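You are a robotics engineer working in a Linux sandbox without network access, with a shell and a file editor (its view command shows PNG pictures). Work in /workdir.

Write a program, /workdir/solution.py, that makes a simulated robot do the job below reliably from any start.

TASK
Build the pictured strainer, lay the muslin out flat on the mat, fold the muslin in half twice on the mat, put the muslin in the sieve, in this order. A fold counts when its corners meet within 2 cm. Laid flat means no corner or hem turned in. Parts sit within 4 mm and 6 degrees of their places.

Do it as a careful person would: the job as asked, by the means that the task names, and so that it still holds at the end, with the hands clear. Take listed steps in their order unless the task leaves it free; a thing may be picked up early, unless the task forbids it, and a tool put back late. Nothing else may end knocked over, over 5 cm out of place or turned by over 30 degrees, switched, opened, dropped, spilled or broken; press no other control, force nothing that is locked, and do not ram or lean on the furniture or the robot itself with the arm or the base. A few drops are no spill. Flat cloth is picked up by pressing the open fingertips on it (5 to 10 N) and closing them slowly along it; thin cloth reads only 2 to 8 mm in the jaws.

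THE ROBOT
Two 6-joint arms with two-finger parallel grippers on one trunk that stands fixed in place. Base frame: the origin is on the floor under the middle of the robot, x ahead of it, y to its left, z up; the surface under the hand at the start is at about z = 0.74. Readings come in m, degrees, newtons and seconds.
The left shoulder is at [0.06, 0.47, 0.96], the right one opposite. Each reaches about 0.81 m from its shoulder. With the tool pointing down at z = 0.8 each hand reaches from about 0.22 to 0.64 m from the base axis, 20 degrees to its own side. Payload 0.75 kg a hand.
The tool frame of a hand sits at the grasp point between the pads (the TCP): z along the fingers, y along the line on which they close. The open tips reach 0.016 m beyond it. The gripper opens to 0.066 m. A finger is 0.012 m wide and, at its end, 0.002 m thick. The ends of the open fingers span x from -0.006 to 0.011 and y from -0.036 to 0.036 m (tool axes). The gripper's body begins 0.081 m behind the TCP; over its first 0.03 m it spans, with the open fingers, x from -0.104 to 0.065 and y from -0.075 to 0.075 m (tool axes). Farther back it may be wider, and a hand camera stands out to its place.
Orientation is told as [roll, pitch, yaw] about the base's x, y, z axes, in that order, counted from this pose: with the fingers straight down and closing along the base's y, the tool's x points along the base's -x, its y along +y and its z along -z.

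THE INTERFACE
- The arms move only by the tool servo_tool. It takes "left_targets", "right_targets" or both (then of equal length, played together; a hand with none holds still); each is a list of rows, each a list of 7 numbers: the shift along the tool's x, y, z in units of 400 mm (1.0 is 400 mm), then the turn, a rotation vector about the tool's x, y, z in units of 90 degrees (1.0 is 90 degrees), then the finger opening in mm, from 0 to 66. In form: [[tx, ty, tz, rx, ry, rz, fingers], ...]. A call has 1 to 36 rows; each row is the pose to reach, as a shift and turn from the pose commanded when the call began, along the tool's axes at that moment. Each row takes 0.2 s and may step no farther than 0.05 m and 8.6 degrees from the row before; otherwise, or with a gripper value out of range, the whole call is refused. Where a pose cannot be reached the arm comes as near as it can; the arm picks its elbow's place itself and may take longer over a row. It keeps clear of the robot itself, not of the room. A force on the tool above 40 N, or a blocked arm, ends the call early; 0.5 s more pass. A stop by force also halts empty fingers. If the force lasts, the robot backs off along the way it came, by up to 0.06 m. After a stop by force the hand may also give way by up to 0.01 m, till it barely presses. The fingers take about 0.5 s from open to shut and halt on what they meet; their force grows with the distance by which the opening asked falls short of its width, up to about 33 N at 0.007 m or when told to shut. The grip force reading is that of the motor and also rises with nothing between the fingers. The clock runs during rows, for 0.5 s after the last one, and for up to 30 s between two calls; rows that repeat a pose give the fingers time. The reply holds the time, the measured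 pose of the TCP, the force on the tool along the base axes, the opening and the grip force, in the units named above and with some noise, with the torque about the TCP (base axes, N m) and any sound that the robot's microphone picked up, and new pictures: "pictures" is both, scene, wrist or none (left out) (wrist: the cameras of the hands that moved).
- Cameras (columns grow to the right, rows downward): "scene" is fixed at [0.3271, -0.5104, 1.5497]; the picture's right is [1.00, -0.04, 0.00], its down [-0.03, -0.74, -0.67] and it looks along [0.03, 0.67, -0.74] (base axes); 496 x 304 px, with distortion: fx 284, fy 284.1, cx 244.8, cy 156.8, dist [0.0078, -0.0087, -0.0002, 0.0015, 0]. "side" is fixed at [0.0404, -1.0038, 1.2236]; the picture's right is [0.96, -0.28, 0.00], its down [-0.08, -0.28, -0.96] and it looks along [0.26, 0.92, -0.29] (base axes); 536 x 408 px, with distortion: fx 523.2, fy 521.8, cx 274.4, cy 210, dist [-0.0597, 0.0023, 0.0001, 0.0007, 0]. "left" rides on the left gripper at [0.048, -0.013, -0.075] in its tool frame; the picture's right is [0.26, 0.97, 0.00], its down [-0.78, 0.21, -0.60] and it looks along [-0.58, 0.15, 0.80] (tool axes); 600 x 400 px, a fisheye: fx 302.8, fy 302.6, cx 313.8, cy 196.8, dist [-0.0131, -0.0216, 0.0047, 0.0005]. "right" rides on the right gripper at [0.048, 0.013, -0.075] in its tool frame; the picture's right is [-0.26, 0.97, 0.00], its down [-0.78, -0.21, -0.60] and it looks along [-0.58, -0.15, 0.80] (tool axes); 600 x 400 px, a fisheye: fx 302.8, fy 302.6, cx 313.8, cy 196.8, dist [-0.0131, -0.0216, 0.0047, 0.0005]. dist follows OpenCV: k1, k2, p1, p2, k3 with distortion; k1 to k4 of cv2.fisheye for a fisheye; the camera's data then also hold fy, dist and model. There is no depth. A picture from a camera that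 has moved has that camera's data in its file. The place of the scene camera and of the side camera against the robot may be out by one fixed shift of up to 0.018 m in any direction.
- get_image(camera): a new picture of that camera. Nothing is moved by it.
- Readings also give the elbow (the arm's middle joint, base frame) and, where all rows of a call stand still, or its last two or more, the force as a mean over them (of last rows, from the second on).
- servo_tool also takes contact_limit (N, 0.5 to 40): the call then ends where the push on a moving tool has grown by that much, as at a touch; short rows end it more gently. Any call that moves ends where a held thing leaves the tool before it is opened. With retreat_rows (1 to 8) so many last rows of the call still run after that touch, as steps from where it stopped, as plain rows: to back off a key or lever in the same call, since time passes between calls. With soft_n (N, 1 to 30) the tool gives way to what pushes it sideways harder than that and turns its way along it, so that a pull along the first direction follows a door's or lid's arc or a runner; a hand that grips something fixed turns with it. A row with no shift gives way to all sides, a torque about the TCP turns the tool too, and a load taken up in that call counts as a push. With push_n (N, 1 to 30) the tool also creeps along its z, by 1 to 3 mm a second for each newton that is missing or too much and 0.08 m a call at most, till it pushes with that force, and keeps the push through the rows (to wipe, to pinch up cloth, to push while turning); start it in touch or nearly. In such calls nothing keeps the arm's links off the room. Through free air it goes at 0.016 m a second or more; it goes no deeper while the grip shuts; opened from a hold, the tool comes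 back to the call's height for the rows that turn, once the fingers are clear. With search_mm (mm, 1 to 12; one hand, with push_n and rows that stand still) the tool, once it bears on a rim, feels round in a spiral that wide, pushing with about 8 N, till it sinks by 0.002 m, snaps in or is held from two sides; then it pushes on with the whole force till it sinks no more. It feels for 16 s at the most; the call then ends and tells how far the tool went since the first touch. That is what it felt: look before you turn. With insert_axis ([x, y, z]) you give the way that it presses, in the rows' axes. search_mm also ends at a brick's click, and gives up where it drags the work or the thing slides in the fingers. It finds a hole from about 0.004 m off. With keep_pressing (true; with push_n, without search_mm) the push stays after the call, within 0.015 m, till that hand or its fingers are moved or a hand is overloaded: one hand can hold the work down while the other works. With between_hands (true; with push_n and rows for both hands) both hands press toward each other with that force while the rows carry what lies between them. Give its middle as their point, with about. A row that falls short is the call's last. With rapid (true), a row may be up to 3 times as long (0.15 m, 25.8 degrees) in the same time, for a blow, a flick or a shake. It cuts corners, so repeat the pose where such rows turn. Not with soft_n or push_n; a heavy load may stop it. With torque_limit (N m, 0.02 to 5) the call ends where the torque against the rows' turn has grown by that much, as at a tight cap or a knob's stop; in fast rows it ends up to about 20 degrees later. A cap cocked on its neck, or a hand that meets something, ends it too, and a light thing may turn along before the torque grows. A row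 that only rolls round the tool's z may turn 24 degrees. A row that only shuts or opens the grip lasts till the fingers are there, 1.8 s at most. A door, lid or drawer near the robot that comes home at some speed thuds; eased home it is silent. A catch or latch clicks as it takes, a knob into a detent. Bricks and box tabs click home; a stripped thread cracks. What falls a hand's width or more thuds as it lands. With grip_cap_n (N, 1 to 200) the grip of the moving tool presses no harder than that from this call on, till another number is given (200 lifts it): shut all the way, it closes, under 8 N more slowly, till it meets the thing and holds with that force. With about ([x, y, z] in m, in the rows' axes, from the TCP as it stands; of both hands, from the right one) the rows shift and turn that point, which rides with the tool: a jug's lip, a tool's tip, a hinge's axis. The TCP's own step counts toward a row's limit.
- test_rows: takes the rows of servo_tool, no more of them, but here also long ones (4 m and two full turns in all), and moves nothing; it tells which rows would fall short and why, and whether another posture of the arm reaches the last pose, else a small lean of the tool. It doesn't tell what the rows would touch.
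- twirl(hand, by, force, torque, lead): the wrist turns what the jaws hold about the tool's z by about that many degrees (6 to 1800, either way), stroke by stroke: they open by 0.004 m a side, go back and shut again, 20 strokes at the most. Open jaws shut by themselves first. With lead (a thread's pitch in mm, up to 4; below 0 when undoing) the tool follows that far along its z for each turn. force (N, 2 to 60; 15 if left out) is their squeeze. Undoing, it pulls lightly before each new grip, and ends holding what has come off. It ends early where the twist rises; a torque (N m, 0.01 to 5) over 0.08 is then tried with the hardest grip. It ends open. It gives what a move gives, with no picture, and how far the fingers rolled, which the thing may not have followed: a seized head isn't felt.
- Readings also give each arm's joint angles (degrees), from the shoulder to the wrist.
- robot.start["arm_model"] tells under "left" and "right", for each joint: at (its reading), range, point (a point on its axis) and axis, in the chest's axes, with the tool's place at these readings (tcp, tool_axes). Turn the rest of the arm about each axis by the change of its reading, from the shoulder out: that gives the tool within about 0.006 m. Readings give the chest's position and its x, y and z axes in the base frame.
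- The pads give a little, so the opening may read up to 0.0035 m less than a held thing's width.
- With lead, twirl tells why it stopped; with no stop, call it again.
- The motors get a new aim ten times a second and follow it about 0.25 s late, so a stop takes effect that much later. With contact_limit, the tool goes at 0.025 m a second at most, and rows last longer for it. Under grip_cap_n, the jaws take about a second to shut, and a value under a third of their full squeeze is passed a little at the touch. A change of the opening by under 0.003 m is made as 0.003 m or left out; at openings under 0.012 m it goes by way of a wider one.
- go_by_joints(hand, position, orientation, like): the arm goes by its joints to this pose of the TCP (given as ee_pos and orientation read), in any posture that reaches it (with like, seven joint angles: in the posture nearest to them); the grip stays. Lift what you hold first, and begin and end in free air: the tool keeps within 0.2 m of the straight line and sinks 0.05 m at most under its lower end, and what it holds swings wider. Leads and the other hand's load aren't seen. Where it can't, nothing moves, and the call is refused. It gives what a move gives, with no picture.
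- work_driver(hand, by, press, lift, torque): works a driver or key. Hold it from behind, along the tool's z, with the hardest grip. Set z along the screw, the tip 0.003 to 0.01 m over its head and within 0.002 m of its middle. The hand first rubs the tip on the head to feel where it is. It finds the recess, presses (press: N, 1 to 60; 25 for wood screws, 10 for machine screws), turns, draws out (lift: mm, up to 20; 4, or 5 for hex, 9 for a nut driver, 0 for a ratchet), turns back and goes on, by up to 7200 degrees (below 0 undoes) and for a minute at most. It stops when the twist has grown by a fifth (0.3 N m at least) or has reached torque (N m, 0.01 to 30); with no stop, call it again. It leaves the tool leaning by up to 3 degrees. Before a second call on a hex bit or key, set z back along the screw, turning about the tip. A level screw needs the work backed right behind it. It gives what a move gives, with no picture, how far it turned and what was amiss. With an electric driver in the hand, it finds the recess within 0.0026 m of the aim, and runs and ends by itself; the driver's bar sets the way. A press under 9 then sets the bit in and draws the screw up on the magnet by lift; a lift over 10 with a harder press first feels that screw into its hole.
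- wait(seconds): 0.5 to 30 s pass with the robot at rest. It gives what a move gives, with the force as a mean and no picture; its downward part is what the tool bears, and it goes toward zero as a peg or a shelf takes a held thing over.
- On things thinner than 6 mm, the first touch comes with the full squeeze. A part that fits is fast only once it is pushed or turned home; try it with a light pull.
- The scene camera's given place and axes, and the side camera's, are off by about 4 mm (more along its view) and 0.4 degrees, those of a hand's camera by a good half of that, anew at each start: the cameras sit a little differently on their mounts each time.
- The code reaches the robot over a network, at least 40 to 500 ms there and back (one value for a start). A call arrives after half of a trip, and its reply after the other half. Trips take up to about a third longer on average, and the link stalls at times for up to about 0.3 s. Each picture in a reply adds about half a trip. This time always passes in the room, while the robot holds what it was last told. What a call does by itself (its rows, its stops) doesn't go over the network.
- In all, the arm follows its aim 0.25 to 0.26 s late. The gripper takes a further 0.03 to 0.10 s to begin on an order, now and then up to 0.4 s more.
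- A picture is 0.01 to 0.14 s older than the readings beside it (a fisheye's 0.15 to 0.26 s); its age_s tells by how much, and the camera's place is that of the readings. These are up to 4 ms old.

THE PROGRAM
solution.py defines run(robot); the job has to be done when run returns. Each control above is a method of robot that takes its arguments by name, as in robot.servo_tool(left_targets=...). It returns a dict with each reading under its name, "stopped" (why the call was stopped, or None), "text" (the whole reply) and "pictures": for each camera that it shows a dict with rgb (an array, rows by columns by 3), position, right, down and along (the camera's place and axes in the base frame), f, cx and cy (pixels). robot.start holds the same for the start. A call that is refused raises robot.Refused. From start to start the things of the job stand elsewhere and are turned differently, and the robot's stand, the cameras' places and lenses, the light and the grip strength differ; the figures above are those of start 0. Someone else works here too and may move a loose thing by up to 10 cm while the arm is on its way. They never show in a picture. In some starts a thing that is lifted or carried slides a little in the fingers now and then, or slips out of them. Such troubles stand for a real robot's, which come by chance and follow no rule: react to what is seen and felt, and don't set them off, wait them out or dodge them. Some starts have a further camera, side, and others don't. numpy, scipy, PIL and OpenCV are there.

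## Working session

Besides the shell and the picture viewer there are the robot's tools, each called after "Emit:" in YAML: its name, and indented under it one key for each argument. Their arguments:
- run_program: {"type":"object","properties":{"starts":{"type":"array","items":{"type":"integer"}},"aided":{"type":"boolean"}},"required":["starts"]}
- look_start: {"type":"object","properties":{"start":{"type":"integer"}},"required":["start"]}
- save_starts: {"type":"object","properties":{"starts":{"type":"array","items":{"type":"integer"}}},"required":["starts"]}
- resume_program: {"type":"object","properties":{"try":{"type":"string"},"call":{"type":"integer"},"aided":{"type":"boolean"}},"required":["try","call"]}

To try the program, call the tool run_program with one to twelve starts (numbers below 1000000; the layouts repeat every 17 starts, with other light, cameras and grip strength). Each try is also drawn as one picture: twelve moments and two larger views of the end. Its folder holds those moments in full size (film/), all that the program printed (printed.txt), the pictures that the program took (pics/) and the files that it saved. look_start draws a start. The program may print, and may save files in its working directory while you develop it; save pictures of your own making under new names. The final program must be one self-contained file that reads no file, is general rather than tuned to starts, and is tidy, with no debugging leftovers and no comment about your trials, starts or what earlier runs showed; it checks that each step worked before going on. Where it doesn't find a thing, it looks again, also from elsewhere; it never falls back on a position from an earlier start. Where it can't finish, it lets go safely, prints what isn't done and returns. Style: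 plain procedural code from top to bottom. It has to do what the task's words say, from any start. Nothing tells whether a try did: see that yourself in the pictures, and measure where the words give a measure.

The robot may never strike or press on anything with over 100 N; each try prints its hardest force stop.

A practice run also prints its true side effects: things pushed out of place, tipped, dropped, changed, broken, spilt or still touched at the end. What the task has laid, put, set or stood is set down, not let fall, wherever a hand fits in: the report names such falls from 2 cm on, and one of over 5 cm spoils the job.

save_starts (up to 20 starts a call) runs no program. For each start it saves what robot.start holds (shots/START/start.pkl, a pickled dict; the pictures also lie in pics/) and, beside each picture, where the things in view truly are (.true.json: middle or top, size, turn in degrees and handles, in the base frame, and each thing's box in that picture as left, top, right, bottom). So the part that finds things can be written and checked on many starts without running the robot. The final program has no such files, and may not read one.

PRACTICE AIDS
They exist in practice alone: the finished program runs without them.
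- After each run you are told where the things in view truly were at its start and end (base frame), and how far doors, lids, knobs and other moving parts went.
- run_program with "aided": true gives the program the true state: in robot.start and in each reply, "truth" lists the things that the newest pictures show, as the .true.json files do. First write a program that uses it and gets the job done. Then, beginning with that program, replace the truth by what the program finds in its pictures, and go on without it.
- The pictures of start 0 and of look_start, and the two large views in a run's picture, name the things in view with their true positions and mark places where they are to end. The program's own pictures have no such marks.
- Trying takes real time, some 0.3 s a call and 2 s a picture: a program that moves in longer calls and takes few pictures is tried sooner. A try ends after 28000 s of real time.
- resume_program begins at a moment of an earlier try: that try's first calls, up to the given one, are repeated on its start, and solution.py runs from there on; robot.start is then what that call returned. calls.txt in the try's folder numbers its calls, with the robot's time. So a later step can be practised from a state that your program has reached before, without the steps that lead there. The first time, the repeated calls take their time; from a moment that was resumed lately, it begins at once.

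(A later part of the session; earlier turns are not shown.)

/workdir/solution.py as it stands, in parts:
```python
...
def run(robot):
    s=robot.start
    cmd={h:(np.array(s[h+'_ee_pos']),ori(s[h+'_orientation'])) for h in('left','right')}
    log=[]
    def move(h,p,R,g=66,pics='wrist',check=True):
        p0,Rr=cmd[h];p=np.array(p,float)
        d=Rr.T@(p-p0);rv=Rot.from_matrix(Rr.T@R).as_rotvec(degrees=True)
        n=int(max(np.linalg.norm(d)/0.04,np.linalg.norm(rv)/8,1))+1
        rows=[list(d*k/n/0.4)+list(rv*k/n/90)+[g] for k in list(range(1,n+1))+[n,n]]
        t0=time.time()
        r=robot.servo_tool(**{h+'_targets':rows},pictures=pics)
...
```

Emit:
run_program:
  starts: [1,4]
  aided: true

```text
start 1: the program ran to its end; ended at 103 s after 43 calls; force stops 0; side effects: none; picture: runs/003_start1/film.png
truly, at the start (base frame, m): strainer base middle [0.338, 0.353, 0.748], turned -87.0 degrees; drip dish middle [0.583, 0.548, 0.76], turned -91.0 degrees; catch can middle [0.502, 0.585, 0.774], turned -91.0 degrees; strainer post middle [0.521, 0.7, 0.81], turned -91.0 degrees; strainer post middle [0.52, 0.655, 0.81], turned -91.0 degrees; strainer post middle [0.581, 0.699, 0.81], turned -91.0 degrees; strainer post middle [0.58, 0.654, 0.81], turned -91.0 degrees; tin hopper middle [0.335, 0.661, 0.784], turned -85.0 degrees; sieve middle [0.57, 0.355, 0.757], turned -97.0 degrees; muslin middle [0.555, -0.253, 0.754], its own corners [[0.544, -0.183, 0.741], [0.49, -0.228, 0.741], [0.584, -0.291, 0.767], [0.629, -0.221, 0.741]], 22% lying open; mat top [0.404, 0.049, 0.744], turned -87.0 degrees; sieve top [0.57, 0.355, 0.744], turned -97.0 degrees; mat middle [0.404, 0.049, 0.742], turned -87.0 degrees; hopper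 board middle [0.335, 0.661, 0.772], turned -85.0 degrees; leg board middle [0.549, 0.614, 0.75], turned -91.0 degrees
truly, at the end (base frame, m): strainer base middle [0.338, 0.353, 0.748], turned -87.0 degrees; drip dish middle [0.583, 0.548, 0.76], turned -91.0 degrees; catch can middle [0.502, 0.585, 0.774], turned -91.0 degrees; strainer post middle [0.521, 0.7, 0.81], turned -91.0 degrees; strainer post middle [0.52, 0.655, 0.81], turned -91.0 degrees; strainer post middle [0.581, 0.699, 0.81], turned -91.0 degrees; strainer post middle [0.58, 0.654, 0.81], turned -91.0 degrees; tin hopper middle [0.335, 0.661, 0.784], turned -85.0 degrees; sieve middle [0.57, 0.355, 0.757], turned -97.0 degrees; muslin middle [0.555, -0.253, 0.754], its own corners [[0.544, -0.183, 0.741], [0.49, -0.228, 0.741], [0.584, -0.291, 0.767], [0.629, -0.221, 0.741]], 22% lying open; mat top [0.404, 0.049, 0.744], turned -87.0 degrees; sieve top [0.57, 0.355, 0.744], turned -97.0 degrees; mat middle [0.404, 0.049, 0.742], turned -87.0 degrees; hopper board middle [0.335, 0.661, 0.772], turned -85.0 degrees; leg board middle [0.549, 0.614, 0.75], turned -91.0 degrees
[6.4, 4.0, 5.3, 6.0, 4.4, 5.5, 8.2, 4.8, 6.1, 4.4, 4.6, 4.9, 7.2, 7.5, 4.9, 5.4, 4.9, 5.1, 6.8, 5.5, 5.2, 7.5, 7.3, 5.1, 5.9, 5.1, 7.4, 5.5, 4.8, 4.9, 5.2, 4.0, 5.1, 6.5, 4.5, 5.5, 6.4, 7.7, 8.0, 5.8, 5.5, 5.9, 4.7]

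start 4: the program ran to its end; ended at 94 s after 43 calls; force stops 0; side effects: none; picture: runs/003_start4/film.png
truly, at the start (base frame, m): strainer base middle [0.309, 0.37, 0.748], turned -89.0 degrees; drip dish middle [0.579, 0.554, 0.76], turned -90.0 degrees; catch can middle [0.497, 0.589, 0.774], turned -90.0 degrees; strainer post middle [0.513, 0.704, 0.81], turned -90.0 degrees; strainer post middle [0.513, 0.659, 0.81], turned -90.0 degrees; strainer post middle [0.573, 0.704, 0.81], turned -90.0 degrees; strainer post middle [0.573, 0.659, 0.81], turned -90.0 degrees; tin hopper middle [0.344, 0.689, 0.784], turned -92.0 degrees; sieve middle [0.535, 0.37, 0.757], turned -85.0 degrees; muslin middle [0.555, -0.253, 0.754], its own corners [[0.544, -0.183, 0.741], [0.49, -0.228, 0.741], [0.584, -0.291, 0.767], [0.629, -0.221, 0.741]], 22% lying open; mat top [0.417, 0.051, 0.744], turned -101.0 degrees; sieve top [0.535, 0.37, 0.744], turned -85.0 degrees; mat middle [0.417, 0.051, 0.742], turned -101.0 degrees; leg board middle [0.543, 0.619, 0.75], turned -90.0 degrees; hopper board middle [0.344, 0.689, 0.772], turned -92.0 degrees
truly, at the end (base frame, m): strainer base middle [0.309, 0.37, 0.748], turned -89.0 degrees; drip dish middle [0.579, 0.554, 0.76], turned -90.0 degrees; catch can middle [0.497, 0.589, 0.774], turned -90.0 degrees; strainer post middle [0.513, 0.704, 0.81], turned -90.0 degrees; strainer post middle [0.513, 0.659, 0.81], turned -90.0 degrees; strainer post middle [0.573, 0.704, 0.81], turned -90.0 degrees; strainer post middle [0.573, 0.659, 0.81], turned -90.0 degrees; tin hopper middle [0.344, 0.689, 0.784], turned -92.0 degrees; sieve middle [0.535, 0.37, 0.757], turned -85.0 degrees;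 muslin middle [0.555, -0.253, 0.754], its own corners [[0.544, -0.183, 0.741], [0.49, -0.228, 0.741], [0.584, -0.291, 0.767], [0.629, -0.221, 0.741]], 22% lying open; mat top [0.417, 0.051, 0.744], turned -101.0 degrees; sieve top [0.535, 0.37, 0.744], turned -85.0 degrees; mat middle [0.417, 0.051, 0.742], turned -101.0 degrees; hopper board middle [0.344, 0.689, 0.772], turned -92.0 degrees; leg board middle [0.543, 0.619, 0.75], turned -90.0 degrees
[6.0, 3.9, 5.2, 5.2, 4.5, 5.6, 7.7, 4.5, 5.6, 4.4, 4.0, 4.5, 6.5, 6.6, 4.5, 4.8, 4.4, 4.7, 6.1, 4.8, 4.5, 6.6, 6.8, 4.6, 5.8, 5.0, 6.3, 4.8, 4.2, 4.3, 4.2, 4.9, 4.4, 6.3, 4.9, 5.4, 5.6, 7.3, 6.8, 6.0, 5.3, 5.1, 5.5]
```

```bash
cd /workdir; cat > an.py <<'E'
"""offline helpers"""
import numpy as np, cv2, pickle
from scipy.spatial.transform import Rotation as Rot
from scipy.optimize import least_squares
np.set_printoptions(precision=4,suppress=True,linewidth=170)
def T_(R=np.eye(3),p=(0,0,0)):
    T=np.eye(4);T[:3,:3]=R;T[:3,3]=p;return T
def inv(T): return T_(T[:3,:3].T,-T[:3,:3].T@T[:3,3])
def ap(T,P): return np.asarray(P)@T[:3,:3].T+T[:3,3]
def ex(v): return T_(Rot.from_rotvec(v[3:]).as_matrix(),v[:3])
def lg(T): return np.r_[T[:3,3],Rot.from_matrix(T[:3,:3]).as_rotvec()]
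def mmdeg(v): return np.r_[v[:3]*1e3,np.degrees(v[3:])].round(2)
def camT(pic):
    return T_(Rot.from_matrix(np.c_[pic['right'],pic['down'],pic['along']]).as_matrix(),pic['position'])
def proj(pic,Q):
    r=np.hypot(Q[...,0],Q[...,1])+1e-12;t=np.arctan2(r,Q[...,2]);k=pic['dist']
    if pic['model']=='fisheye':
        s=t*(1+k[0]*t**2+k[1]*t**4+k[2]*t**6+k[3]*t**8)/r
        return np.stack([pic['f']*s*Q[...,0]+pic['cx'],pic['fy']*s*Q[...,1]+pic['cy']],-1)
    x,y=Q[...,0]/Q[...,2],Q[...,1]/Q[...,2];r2=x*x+y*y;s=1+k[0]*r2+k[1]*r2**2+k[4]*r2**3
    return np.stack([pic['f']*(x*s+2*k[2]*x*y+k[3]*(r2+2*x*x))+pic['cx'],pic['fy']*(y*s+k[2]*(r2+2*y*y)+2*k[3]*x*y)+pic['cy']],-1)
def rays(pic,uv):
    uv=np.asarray(uv,float);x=(uv[...,0]-pic['cx'])/pic['f'];y=(uv[...,1]-pic['cy'])/pic['fy'];d=np.hypot(x,y)+1e-12;t=d.copy();k=pic['dist']
    for _ in range(8): t=d/(1+k[0]*t**2+k[1]*t**4+k[2]*t**6+k[3]*t**8)
    return np.stack([np.sin(t)*x/d,np.sin(t)*y/d,np.cos(t)],-1)
def hit(pic,T,uv,z):
    d=rays(pic,uv)@T[:3,:3].T
    return T[:3,3]+d*((z-T[2,3])/d[...,2:3])
def ortho(pic,Tc,To,half,res=0.0005):
    xs=np.arange(-half[0],half[0],res);ys=np.arange(half[1],-half[1],-res)
    X,Y=np.meshgrid(xs,ys);uv=proj(pic,ap(inv(Tc)@To,np.stack([X,Y,0*X],-1))).astype(np.float32)
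    return cv2.remap(pic['rgb'],uv[...,0],uv[...,1],cv2.INTER_CUBIC)
def seg(a,b,step=0.004):
    a,b=np.array(a,float),np.array(b,float);L=np.linalg.norm(b-a);n=max(int(L/step),2);t=(np.arange(n)+.5)/n
    return np.c_[a+t[:,None]*(b-a),np.tile((b-a)/L,(n,1))]
def rect(a,b,z=0,step=0.004):
    c=[(a,b,z),(-a,b,z),(-a,-b,z),(a,-b,z)]
    return np.vstack([seg(c[i],c[(i+1)%4],step) for i in range(4)])
def circ(c,r,n=24):
    t=np.arange(n)*2*np.pi/n
    return np.c_[np.array(c)+r*np.c_[np.cos(t),np.sin(t),0*t],-np.sin(t),np.cos(t),0*t]
def yawT(x,y,z,yaw): return T_(Rot.from_euler('z',yaw,degrees=True).as_matrix(),(x,y,z))
def save(name,img,scale=1):
    if scale!=1: img=cv2.resize(img,None,fx=scale,fy=scale,interpolation=cv2.INTER_CUBIC if scale>1 else cv2.INTER_AREA)
    cv2.imwrite(name,img[...,::-1] if img.ndim==3 else img)
def grid(ims,cols):
    h=max(i.shape[0] for i in ims);w=max(i.shape[1] for i in ims)
    M=np.zeros((h*((len(ims)+cols-1)//cols),w*cols,3),np.uint8)
    for k,i in enumerate(ims): M[k//cols*h:k//cols*h+i.shape[0],k%cols*w:k%cols*w+i.shape[1]]=i if i.ndim==3 else i[...,None]
    return M
E
python3 - <<'E'
from an import *
s,L=pickle.load(open('runs/003_start1/log.pkl','rb'))
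ims=[]
for r in L[2:26:2]:
    pic=r['pictures']['left'];im=pic['rgb'].copy()
    for To,E in ((yawT(.338,.353,.756,-87),rect(.122,.085)),(yawT(.404,.049,.744,-87),rect(.15,.15))):
        for u in proj(pic,ap(inv(camT(pic))@To,E[:,:3])): cv2.circle(im,tuple(int(v) for v in u),1,(255,0,0),-1)
    ims.append(im)
save('v/a.png',grid(ims,4),0.7)
save('v/b.png',grid([r['pictures']['left']['rgb'] for r in L[27:33]],3),0.8)
E
```

```text
(no output)
```

View /workdir/v/a.png

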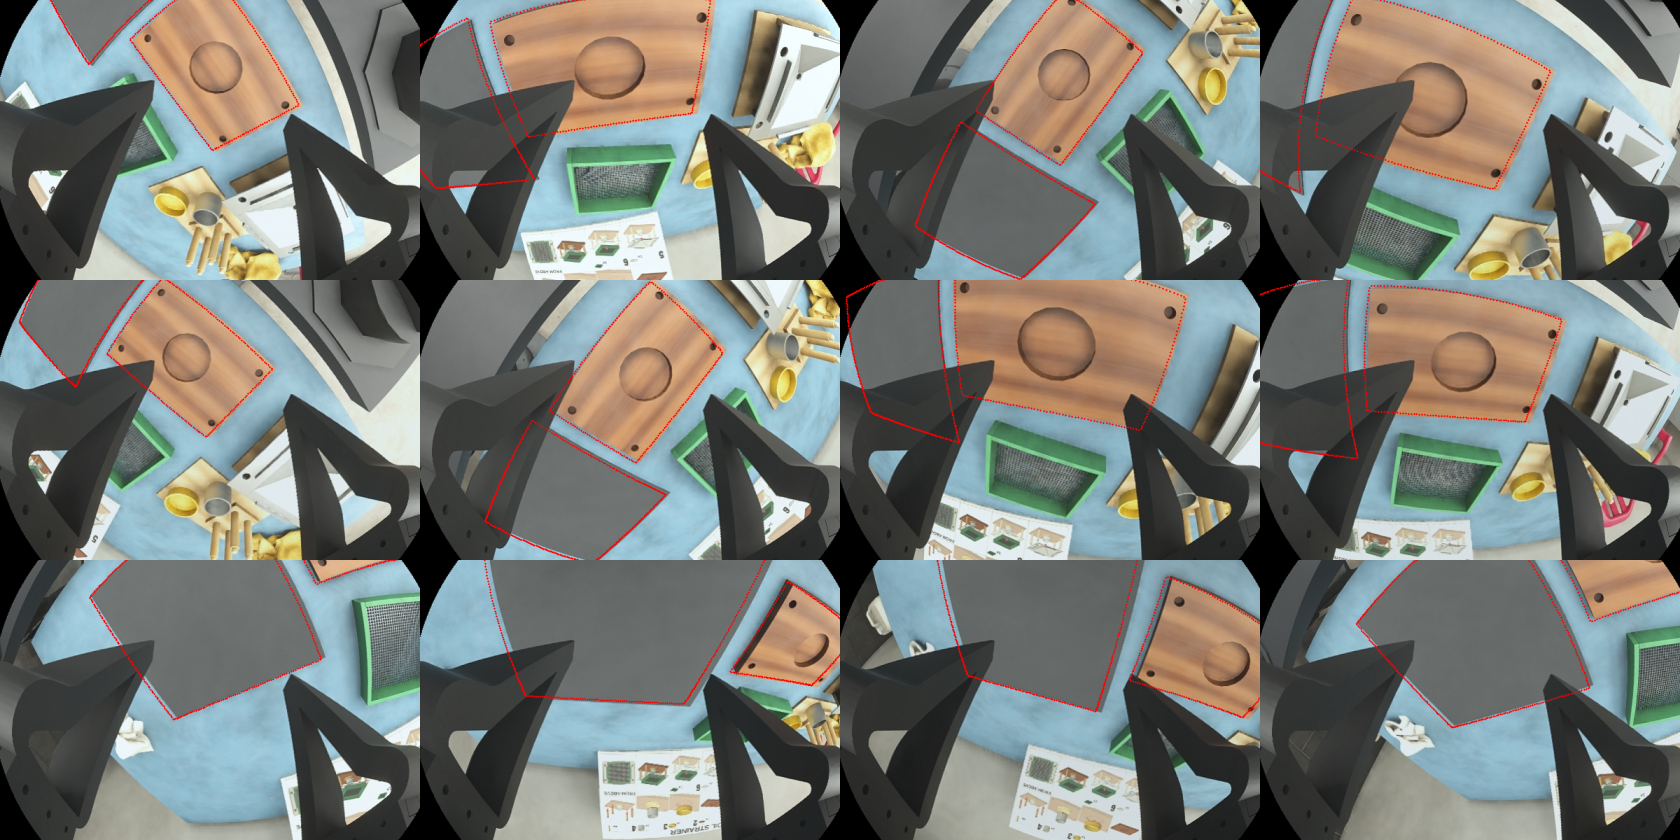

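View /workdir/v/b.png

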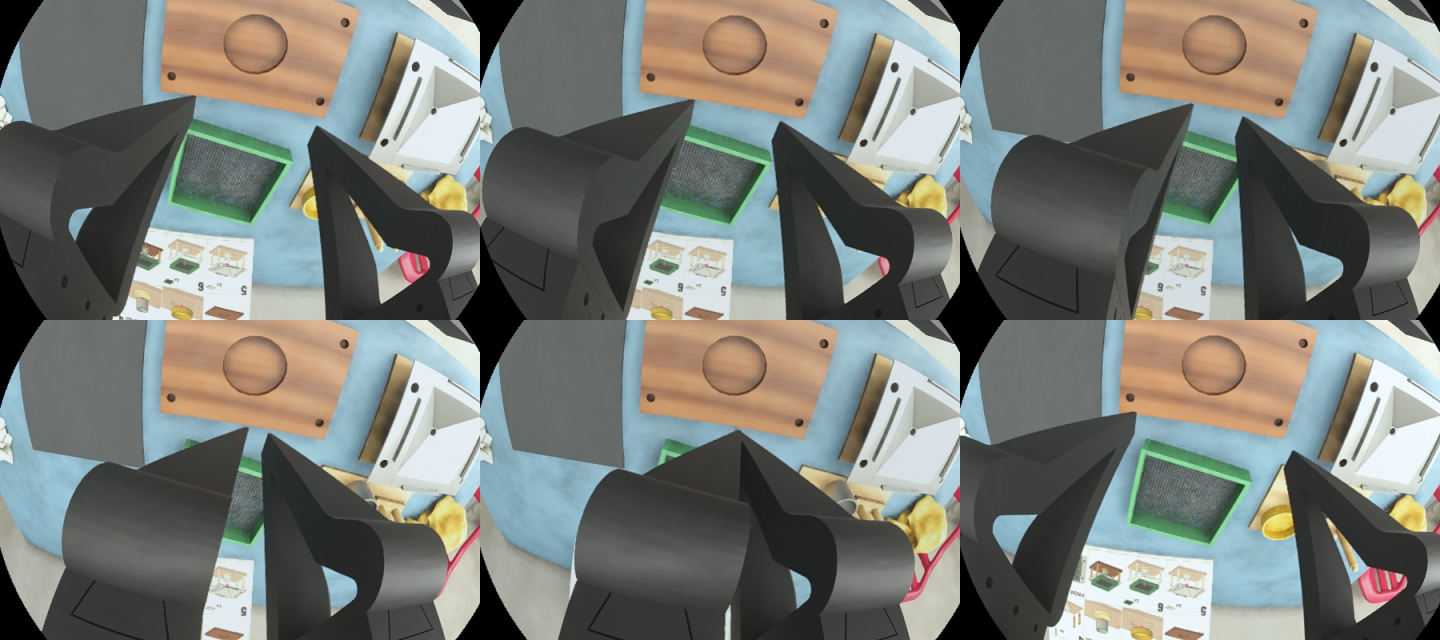

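```bash
cd /workdir; python3 - <<'E'
from an import *
s,L=pickle.load(open('runs/003_start1/log.pkl','rb'))
ims=[]
for k in (32,31):
    im=L[k]['pictures']['left']['rgb'].copy()
    im=(255*(im/255.)**0.6).astype(np.uint8)
    im=cv2.resize(im[100:],None,fx=2.5,fy=2.5,interpolation=cv2.INTER_CUBIC)
    for x in range(0,600,50):
        cv2.line(im,(int(x*2.5),0),(int(x*2.5),750),(255,255,0),1);cv2.putText(im,str(x),(int(x*2.5)+2,12),0,.45,(255,0,0),1)
    for y in range(100,400,50):
        cv2.line(im,(0,int((y-100)*2.5)),(1500,int((y-100)*2.5)),(255,255,0),1);cv2.putText(im,str(y),(2,int((y-100)*2.5)+24),0,.45,(255,0,0),1)
    ims.append(im)
save('v/a.png',grid(ims,1))
R0=np.diag([-1.,1,-1])
for h,k in (('left',5),('left',9),('right',35)):
    r=L[k];Tt=T_(Rot.from_euler('xyz',r[h+'_orientation'],degrees=True).as_matrix()@R0,r[h+'_ee_pos'])
    print(inv(Tt)@camT(r['pictures'][h]))
s,L=pickle.load(open('runs/003_start4/log.pkl','rb'))
for h,k in (('left',5),('right',35)):
    r=L[k];Tt=T_(Rot.from_euler('xyz',r[h+'_orientation'],degrees=True).as_matrix()@R0,r[h+'_ee_pos'])
    print(inv(Tt)@camT(r['pictures'][h]))
E
```

```text
[[ 0.2563 -0.7765 -0.5757  0.0471]
 [ 0.9666  0.2061  0.1524 -0.0129]
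 [ 0.0003 -0.5955  0.8033 -0.075 ]
 [ 0.      0.      0.      1.    ]]
[[ 0.2561 -0.7759 -0.5765  0.0468]
 [ 0.9667  0.2062  0.1518 -0.0125]
 [ 0.0011 -0.5962  0.8029 -0.075 ]
 [ 0.      0.      0.      1.    ]]
[[-0.2557 -0.7764 -0.576   0.0471]
 [ 0.9668 -0.2052 -0.1525  0.0137]
 [ 0.0002 -0.5959  0.8031 -0.0747]
 [ 0.      0.      0.      1.    ]]
[[ 0.2554 -0.7749 -0.5783  0.0473]
 [ 0.9668  0.2058  0.1512 -0.0131]
 [ 0.0018 -0.5977  0.8017 -0.0748]
 [ 0.      0.      0.      1.    ]]
[[-0.2565 -0.7749 -0.5778  0.0468]
 [ 0.9666 -0.2055 -0.1535  0.0128]
 [ 0.0002 -0.5978  0.8016 -0.0749]
 [ 0.      0.      0.      1.    ]]
```

View /workdir/v/a.png

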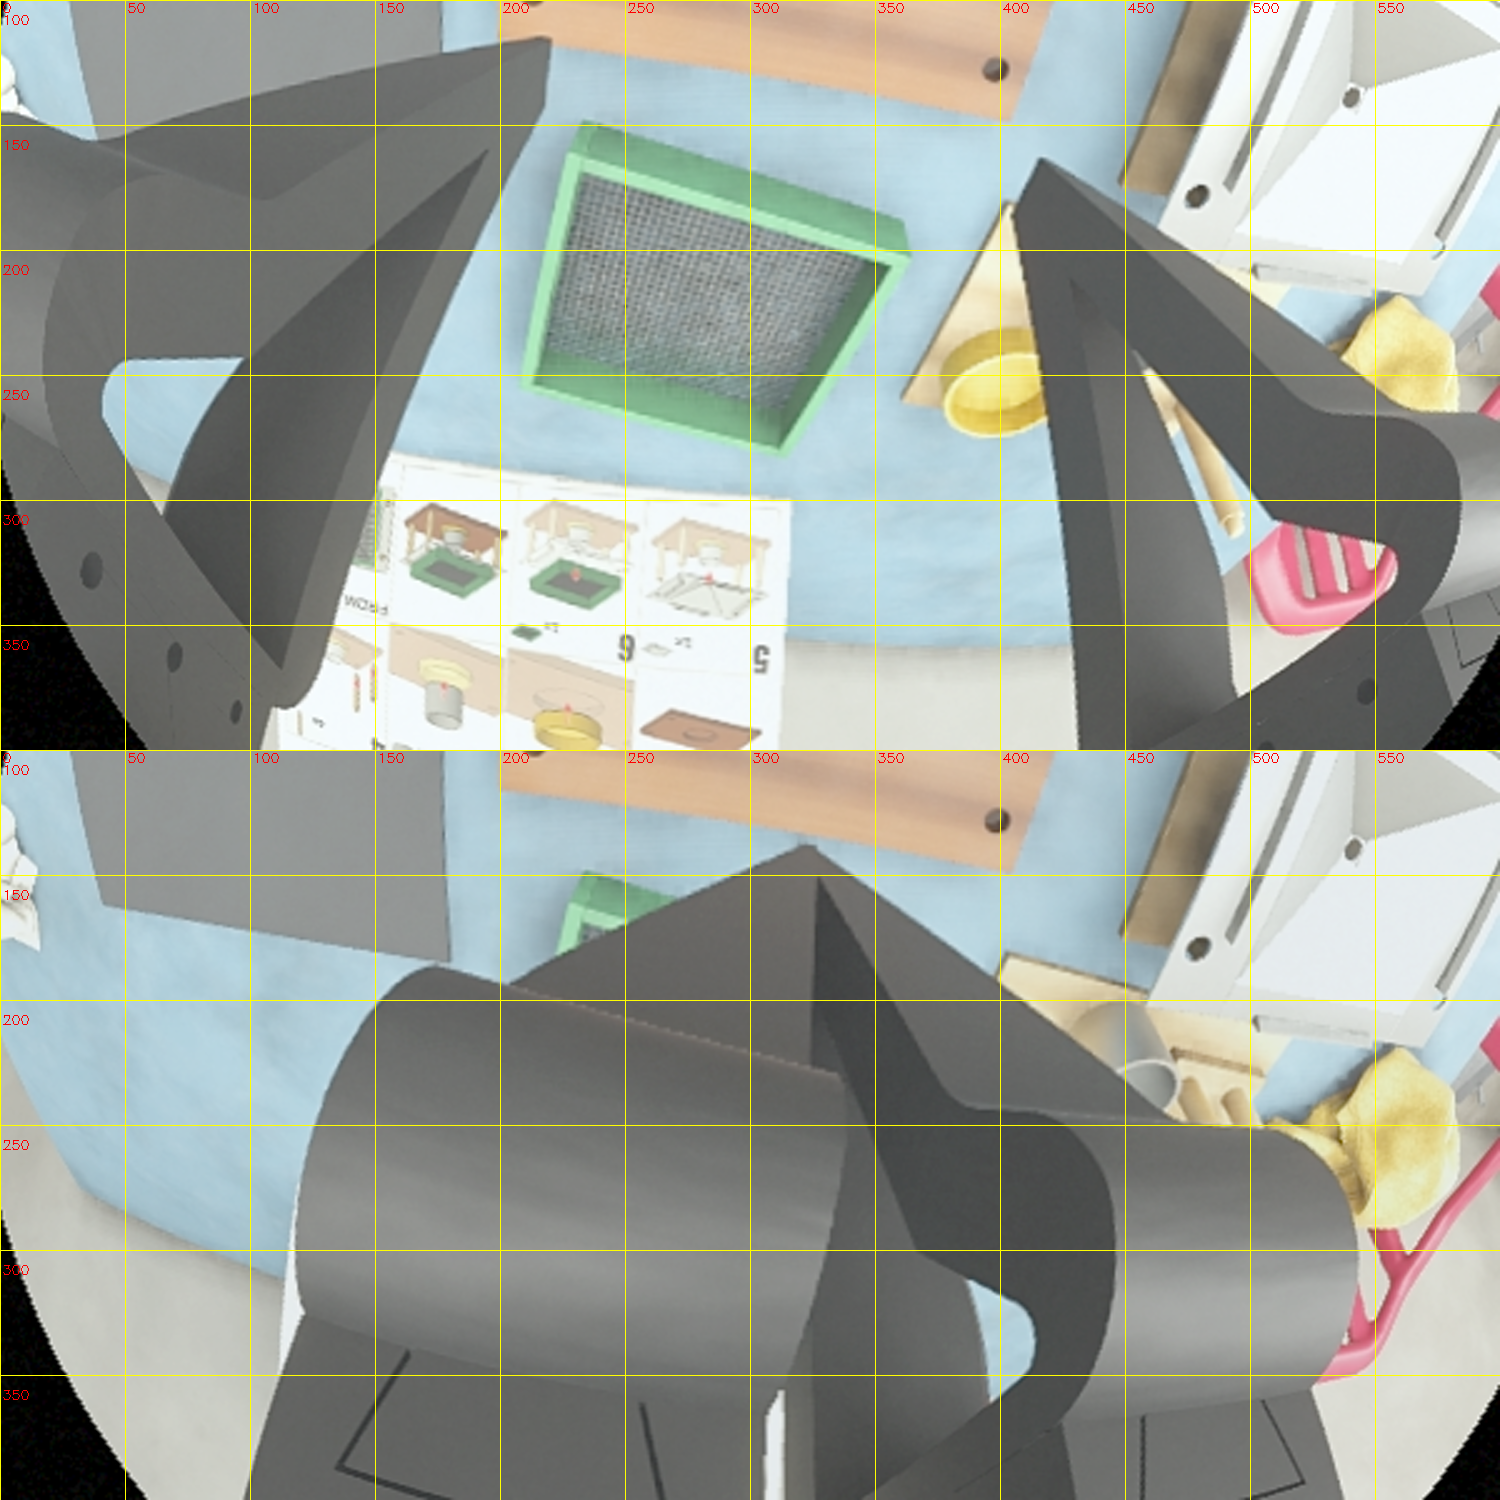

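```bash
cd /workdir; python3 - <<'E'
from an import *
s,L=pickle.load(open('runs/003_start1/log.pkl','rb'))
pic=L[32]['pictures']['left']
R0=np.diag([-1.,1,-1])
r=L[32];h='left';Tt=T_(Rot.from_euler('xyz',r[h+'_orientation'],degrees=True).as_matrix()@R0,r[h+'_ee_pos'])
X=inv(Tt)@camT(pic)
def ony(uv,y):
    d=rays(pic,uv)@X[:3,:3].T;return X[:3,3]+d*(y-X[1,3])/d[1]
def tri(uv1,uv2,dy):
    d1=rays(pic,uv1)@X[:3,:3].T;d2=rays(pic,uv2)@X[:3,:3].T
    a=np.linalg.lstsq(np.c_[d1,-d2],[0,dy,0],rcond=None)[0]
    return X[:3,3]+d2*a[1],np.linalg.norm(a[0]*d1-a[1]*d2-[0,dy,0])
for uv in [(220,115),(218,142),(160,270),(127,372),(115,383)]: print(uv,ony(uv,-.033))
for uv in [(416,163),(405,184),(422,290),(431,399)]: print(uv,ony(uv,.033))
print(tri((220,115),(323,138),-.033),tri((416,163),(324,138),.033))
print(tri((38,156),(203,194),-.033),tri((520,262),(382,241),.033),tri((560,266),(420,250),.033),tri((584,300),(446,295),.033))
for uv in [(175,186),(150,195),(125,245),(118,290),(121,325),(98,399)]: print(uv,ony(uv,-.022),ony(uv,-.027))
for uv in [(470,249),(505,251),(530,265),(543,300),(537,340),(525,355),(538,399)]: print(uv,ony(uv,.022),ony(uv,.027))
E
```

```text
(220, 115) [ 0.0069 -0.033   0.0143]
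(218, 142) [-0.0041 -0.033   0.0161]
(160, 270) [-0.0089 -0.033  -0.0369]
(127, 372) [-0.0108 -0.033  -0.0619]
(115, 383) [-0.0062 -0.033  -0.0659]
(416, 163) [0.009  0.033  0.0089]
(405, 184) [-0.      0.033   0.0093]
(422, 290) [-0.0087  0.033  -0.0294]
(431, 399) [-0.015   0.033  -0.0592]
(array([0.0085, 0.0009, 0.0104]), np.float64(0.00019468527131354696)) (array([0.008 , 0.0014, 0.0115]), np.float64(0.0001751040725080628))
(array([ 0.0209, -0.021 , -0.0433]), np.float64(0.000208556562484687)) (array([ 0.0184,  0.0062, -0.0428]), np.float64(0.00017743645025275403)) (array([ 0.0252,  0.007 , -0.0509]), np.float64(0.0006641658325644319)) (array([ 0.0271,  0.0069, -0.0591]), np.float64(0.0005563700329237485))
(175, 186) [ 0.0276 -0.022  -0.0511] [ 0.0175 -0.027  -0.0388]
(150, 195) [ 0.0308 -0.022  -0.057 ] [ 0.0225 -0.027  -0.0478]
(125, 245) [ 0.0301 -0.022  -0.0622] [ 0.0213 -0.027  -0.0556]
(118, 290) [ 0.0278 -0.022  -0.0648] [ 0.0179 -0.027  -0.0596]
(121, 325) [ 0.0248 -0.022  -0.0663] [ 0.0133 -0.027  -0.0618]
(98, 399) [ 0.0246 -0.022  -0.0731] [ 0.0131 -0.027  -0.0721]
(470, 249) [ 0.0208  0.022  -0.0438] [ 0.0169  0.027  -0.0392]
(505, 251) [ 0.0268  0.022  -0.0501] [ 0.0238  0.027  -0.0464]
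(530, 265) [ 0.0293  0.022  -0.0552] [ 0.0267  0.027  -0.0523]
(543, 300) [ 0.0287  0.022  -0.0607] [ 0.026   0.027  -0.0586]
(537, 340) [ 0.0254  0.022  -0.0647] [ 0.0222  0.027  -0.0632]
(525, 355) [ 0.0228  0.022  -0.0654] [ 0.0192  0.027  -0.064 ]
(538, 399) [ 0.0228  0.022  -0.0722] [ 0.0192  0.027  -0.0718]
```

```bash
cd /workdir; cat >> an.py <<'E'
R0=np.diag([-1.,1,-1])
def toolT(r,h): return T_(Rot.from_euler('xyz',r[h+'_orientation'],degrees=True).as_matrix()@R0,r[h+'_ee_pos'])
def finger_mask(pic,X,opening,margin=5):
    m=np.zeros(pic['rgb'].shape[:2],np.uint8)
    t=np.linspace(0,2*np.pi,16)
    wedge=np.array([[.009,0,.012],[.009,.002,.012],[-.003,0,.014],[-.003,.002,.014],[.021,.022,-.043],[.019,0,-.043],[-.014,0,-.06],[-.012,0,-.07],[-.012,.022,-.07],[.02,.022,-.07]])
    knuckle=np.array([[.0155+.014*np.cos(a),y,-.057+.014*np.sin(a)] for a in t for y in (0,.024)]+[[x,y,-.074] for x in (-.01,.026) for y in (0,.03)])
    for sg in (-1,1):
        for body in (wedge,knuckle):
            P=body*[1,sg,1]+[0,sg*opening/2,0]
            i,j=np.triu_indices(len(P),1)
            P=np.vstack([P[i]+(P[j]-P[i])*a for a in (0,.25,.5,.75,1)])
            cv2.fillConvexPoly(m,cv2.convexHull(proj(pic,ap(inv(X),P)).astype(np.int32)),1)
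    v,u=np.indices(m.shape)
    m[np.hypot(u-pic['cx'],v-pic['cy'])>305]=1
    return cv2.dilate(m,cv2.getStructuringElement(cv2.MORPH_ELLIPSE,(2*margin+1,)*2))==0
def edges(pic,free,uv,nrm,reach):
    img=pic.setdefault('fl',cv2.GaussianBlur(pic['rgb'].astype(np.float32),(0,0),0.6))
    k=np.arange(-reach-1,reach+1.01,.5);tan=nrm[:,::-1]*[1,-1]
    G=(uv[:,None]+k[None,:,None]*nrm[:,None]).astype(np.float32)
    prof=sum(cv2.remap(img,*(G+a*tan[:,None]).astype(np.float32).transpose(2,0,1),cv2.INTER_CUBIC) for a in (-1,0,1))/3
    ok=cv2.remap(free.astype(np.uint8),G[...,0],G[...,1],cv2.INTER_NEAREST).all(1)
    g=np.linalg.norm(prof[:,2:]-prof[:,:-2],axis=2);k=k[1:-1]
    peak=(g[:,1:-1]>=g[:,2:])&(g[:,1:-1]>g[:,:-2])
    sc=np.sqrt(g[:,1:-1])*peak*np.exp(-.5*(k[1:-1]/reach)**2);i=sc.argmax(1)+1;n=np.arange(len(uv))
    a,b,c=g[n,i-1],g[n,i],g[n,i+1]
    off=k[i]+.25*(a-c)/np.minimum(a-2*b+c,-1e-6)
    ok&=(sc.max(1)>0)&(b>6)
    return off,ok,b
def measure(pic,free,T,E,reach):
    Q=ap(T,E[:,:3]);uv=proj(pic,Q);tn=proj(pic,Q+1e-4*E[:,3:6]@T[:3,:3].T)-uv
    tn/=np.linalg.norm(tn,axis=1,keepdims=True)+1e-12;nrm=tn[:,::-1]*[1,-1]
    off,ok,g=edges(pic,free,uv,nrm,reach)
    return uv+off[:,None]*nrm,nrm,ok
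def fit(pic,free,T0,E,sig=(.02,.02,.02,.1,.1,.1),reaches=(10,6,3,2,2)):
    x=np.zeros(6);sig=np.array(sig)
    for reach in reaches:
        m,nrm,ok=measure(pic,free,T0@ex(x),E,reach)
        f=lambda x:((proj(pic,ap(T0@ex(x),E[ok,:3]))-m[ok])*nrm[ok]).sum(1)
        for it in range(4):
            r=f(x);J=np.stack([(f(x+d*1e-6)-r)/1e-6 for d in np.eye(6)],1)
            w=1/(1+(r/(reach*.25))**2)
            H=J.T@(J*w[:,None])+np.diag(1/sig**2)
            x=x-np.linalg.solve(H,J.T@(w*r)+x/sig**2)
    r=f(x)
    return T0@ex(x),dict(n=ok.sum(),inl=(abs(r)<.7).sum(),rms=np.sqrt(np.average(r**2,weights=w)) if len(r) else 9,H=H,m=m,ok=ok,nrm=nrm,r=r)
def draw(pic,T,E,im=None,col=(255,0,0),sc=1):
    im=cv2.resize(pic['rgb'],None,fx=sc,fy=sc,interpolation=cv2.INTER_CUBIC) if im is None else im
    for u in proj(pic,ap(T,E[:,:3])): cv2.circle(im,tuple(int(round((v+.5)*sc-.5)) for v in u),1 if sc>1 else 0,col,-1)
    return im
E
python3 - <<'E'
from an import *
s,L=pickle.load(open('runs/003_start1/log.pkl','rb'))
ims=[];O=[]
To=yawT(.338,.353,.756,-87)
for r in L[2:18]+L[27:33]:
    pic=r['pictures']['left'];X=inv(toolT(r,'left'))@camT(pic);free=finger_mask(pic,X,r['left_opening'])
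    T,q=fit(pic,free,inv(camT(pic))@To,rect(.122,.085))
    Tc=To@inv(T)
    print(q['n'],q['inl'],round(q['rms'],2),mmdeg(lg(inv(toolT(r,'left'))@Tc@inv(X))))
    o=ortho(pic,Tc,To,(.135,.1),.00025).astype(np.float32)
    pic2=dict(pic,rgb=free.astype(np.uint8));o[ortho(pic2,Tc,To,(.135,.1),.00025)==0]=np.nan
    O.append(o)
    im=pic['rgb'].copy();im[~free]//=2;ims.append(draw(pic,T,rect(.122,.085),im))
M=np.nanmedian(O,0);M=np.nan_to_num(M).astype(np.uint8)
save('v/b.png',np.vstack([M,cv2.resize(grid(ims[14:20],3),(1080,480))]))
E
```

```text
163 163 0.14 [ 0.73 -0.23  3.47  0.81 -0.43  0.97]
182 181 0.13 [ 1.29 -1.01  3.86 -0.68 -1.26  0.93]
134 133 0.11 [ 1.58 -3.59  3.25  0.53 -1.03  0.92]
156 155 0.11 [ 3.   -1.17  3.36  0.81  0.36  1.  ]
166 166 0.13 [-1.12 -2.48  4.72 -0.59 -1.12  0.97]
141 141 0.14 [ 0.73 -4.06  4.74 -0.27 -1.35  0.95]
154 153 0.16 [ 0.82 -1.28  5.82  0.33 -0.94  1.13]
166 166 0.12 [ 1.55 -0.51  5.56  0.8  -0.66  0.96]
174 174 0.12 [ 0.21 -0.79  4.7   0.33 -0.78  0.89]
138 138 0.13 [ 1.01 -0.9   5.63  0.63 -0.59  0.95]
180 180 0.14 [-0.38 -5.    4.61 -0.63 -1.35  0.82]
166 165 0.11 [ 2.37 -1.64  4.19  0.69 -0.78  0.93]
107 107 0.13 [ 0.48 -1.64  4.02 -0.5  -1.12  0.73]
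170 169 0.12 [ 2.59 -2.67  3.71  0.75 -0.18  1.  ]
164 163 0.14 [ 2.64 -2.19  4.33  0.7  -0.98  0.97]
144 144 0.14 [ 1.4  -1.36  5.59  0.56 -1.13  1.2 ]
126 126 0.12 [ 0.31 -3.56  4.44 -0.   -0.9   0.83]
128 128 0.11 [ 0.64 -2.46  4.3   0.19 -0.97  0.88]
128 128 0.11 [ 0.65 -2.69  4.2   0.17 -0.97  0.87]
129 129 0.1 [ 0.97 -2.95  4.21  0.12 -1.    0.88]
132 132 0.1 [ 0.54 -2.9   4.15  0.16 -0.91  0.89]
133 133 0.11 [ 0.82 -2.9   4.29  0.13 -0.97  0.89]
```

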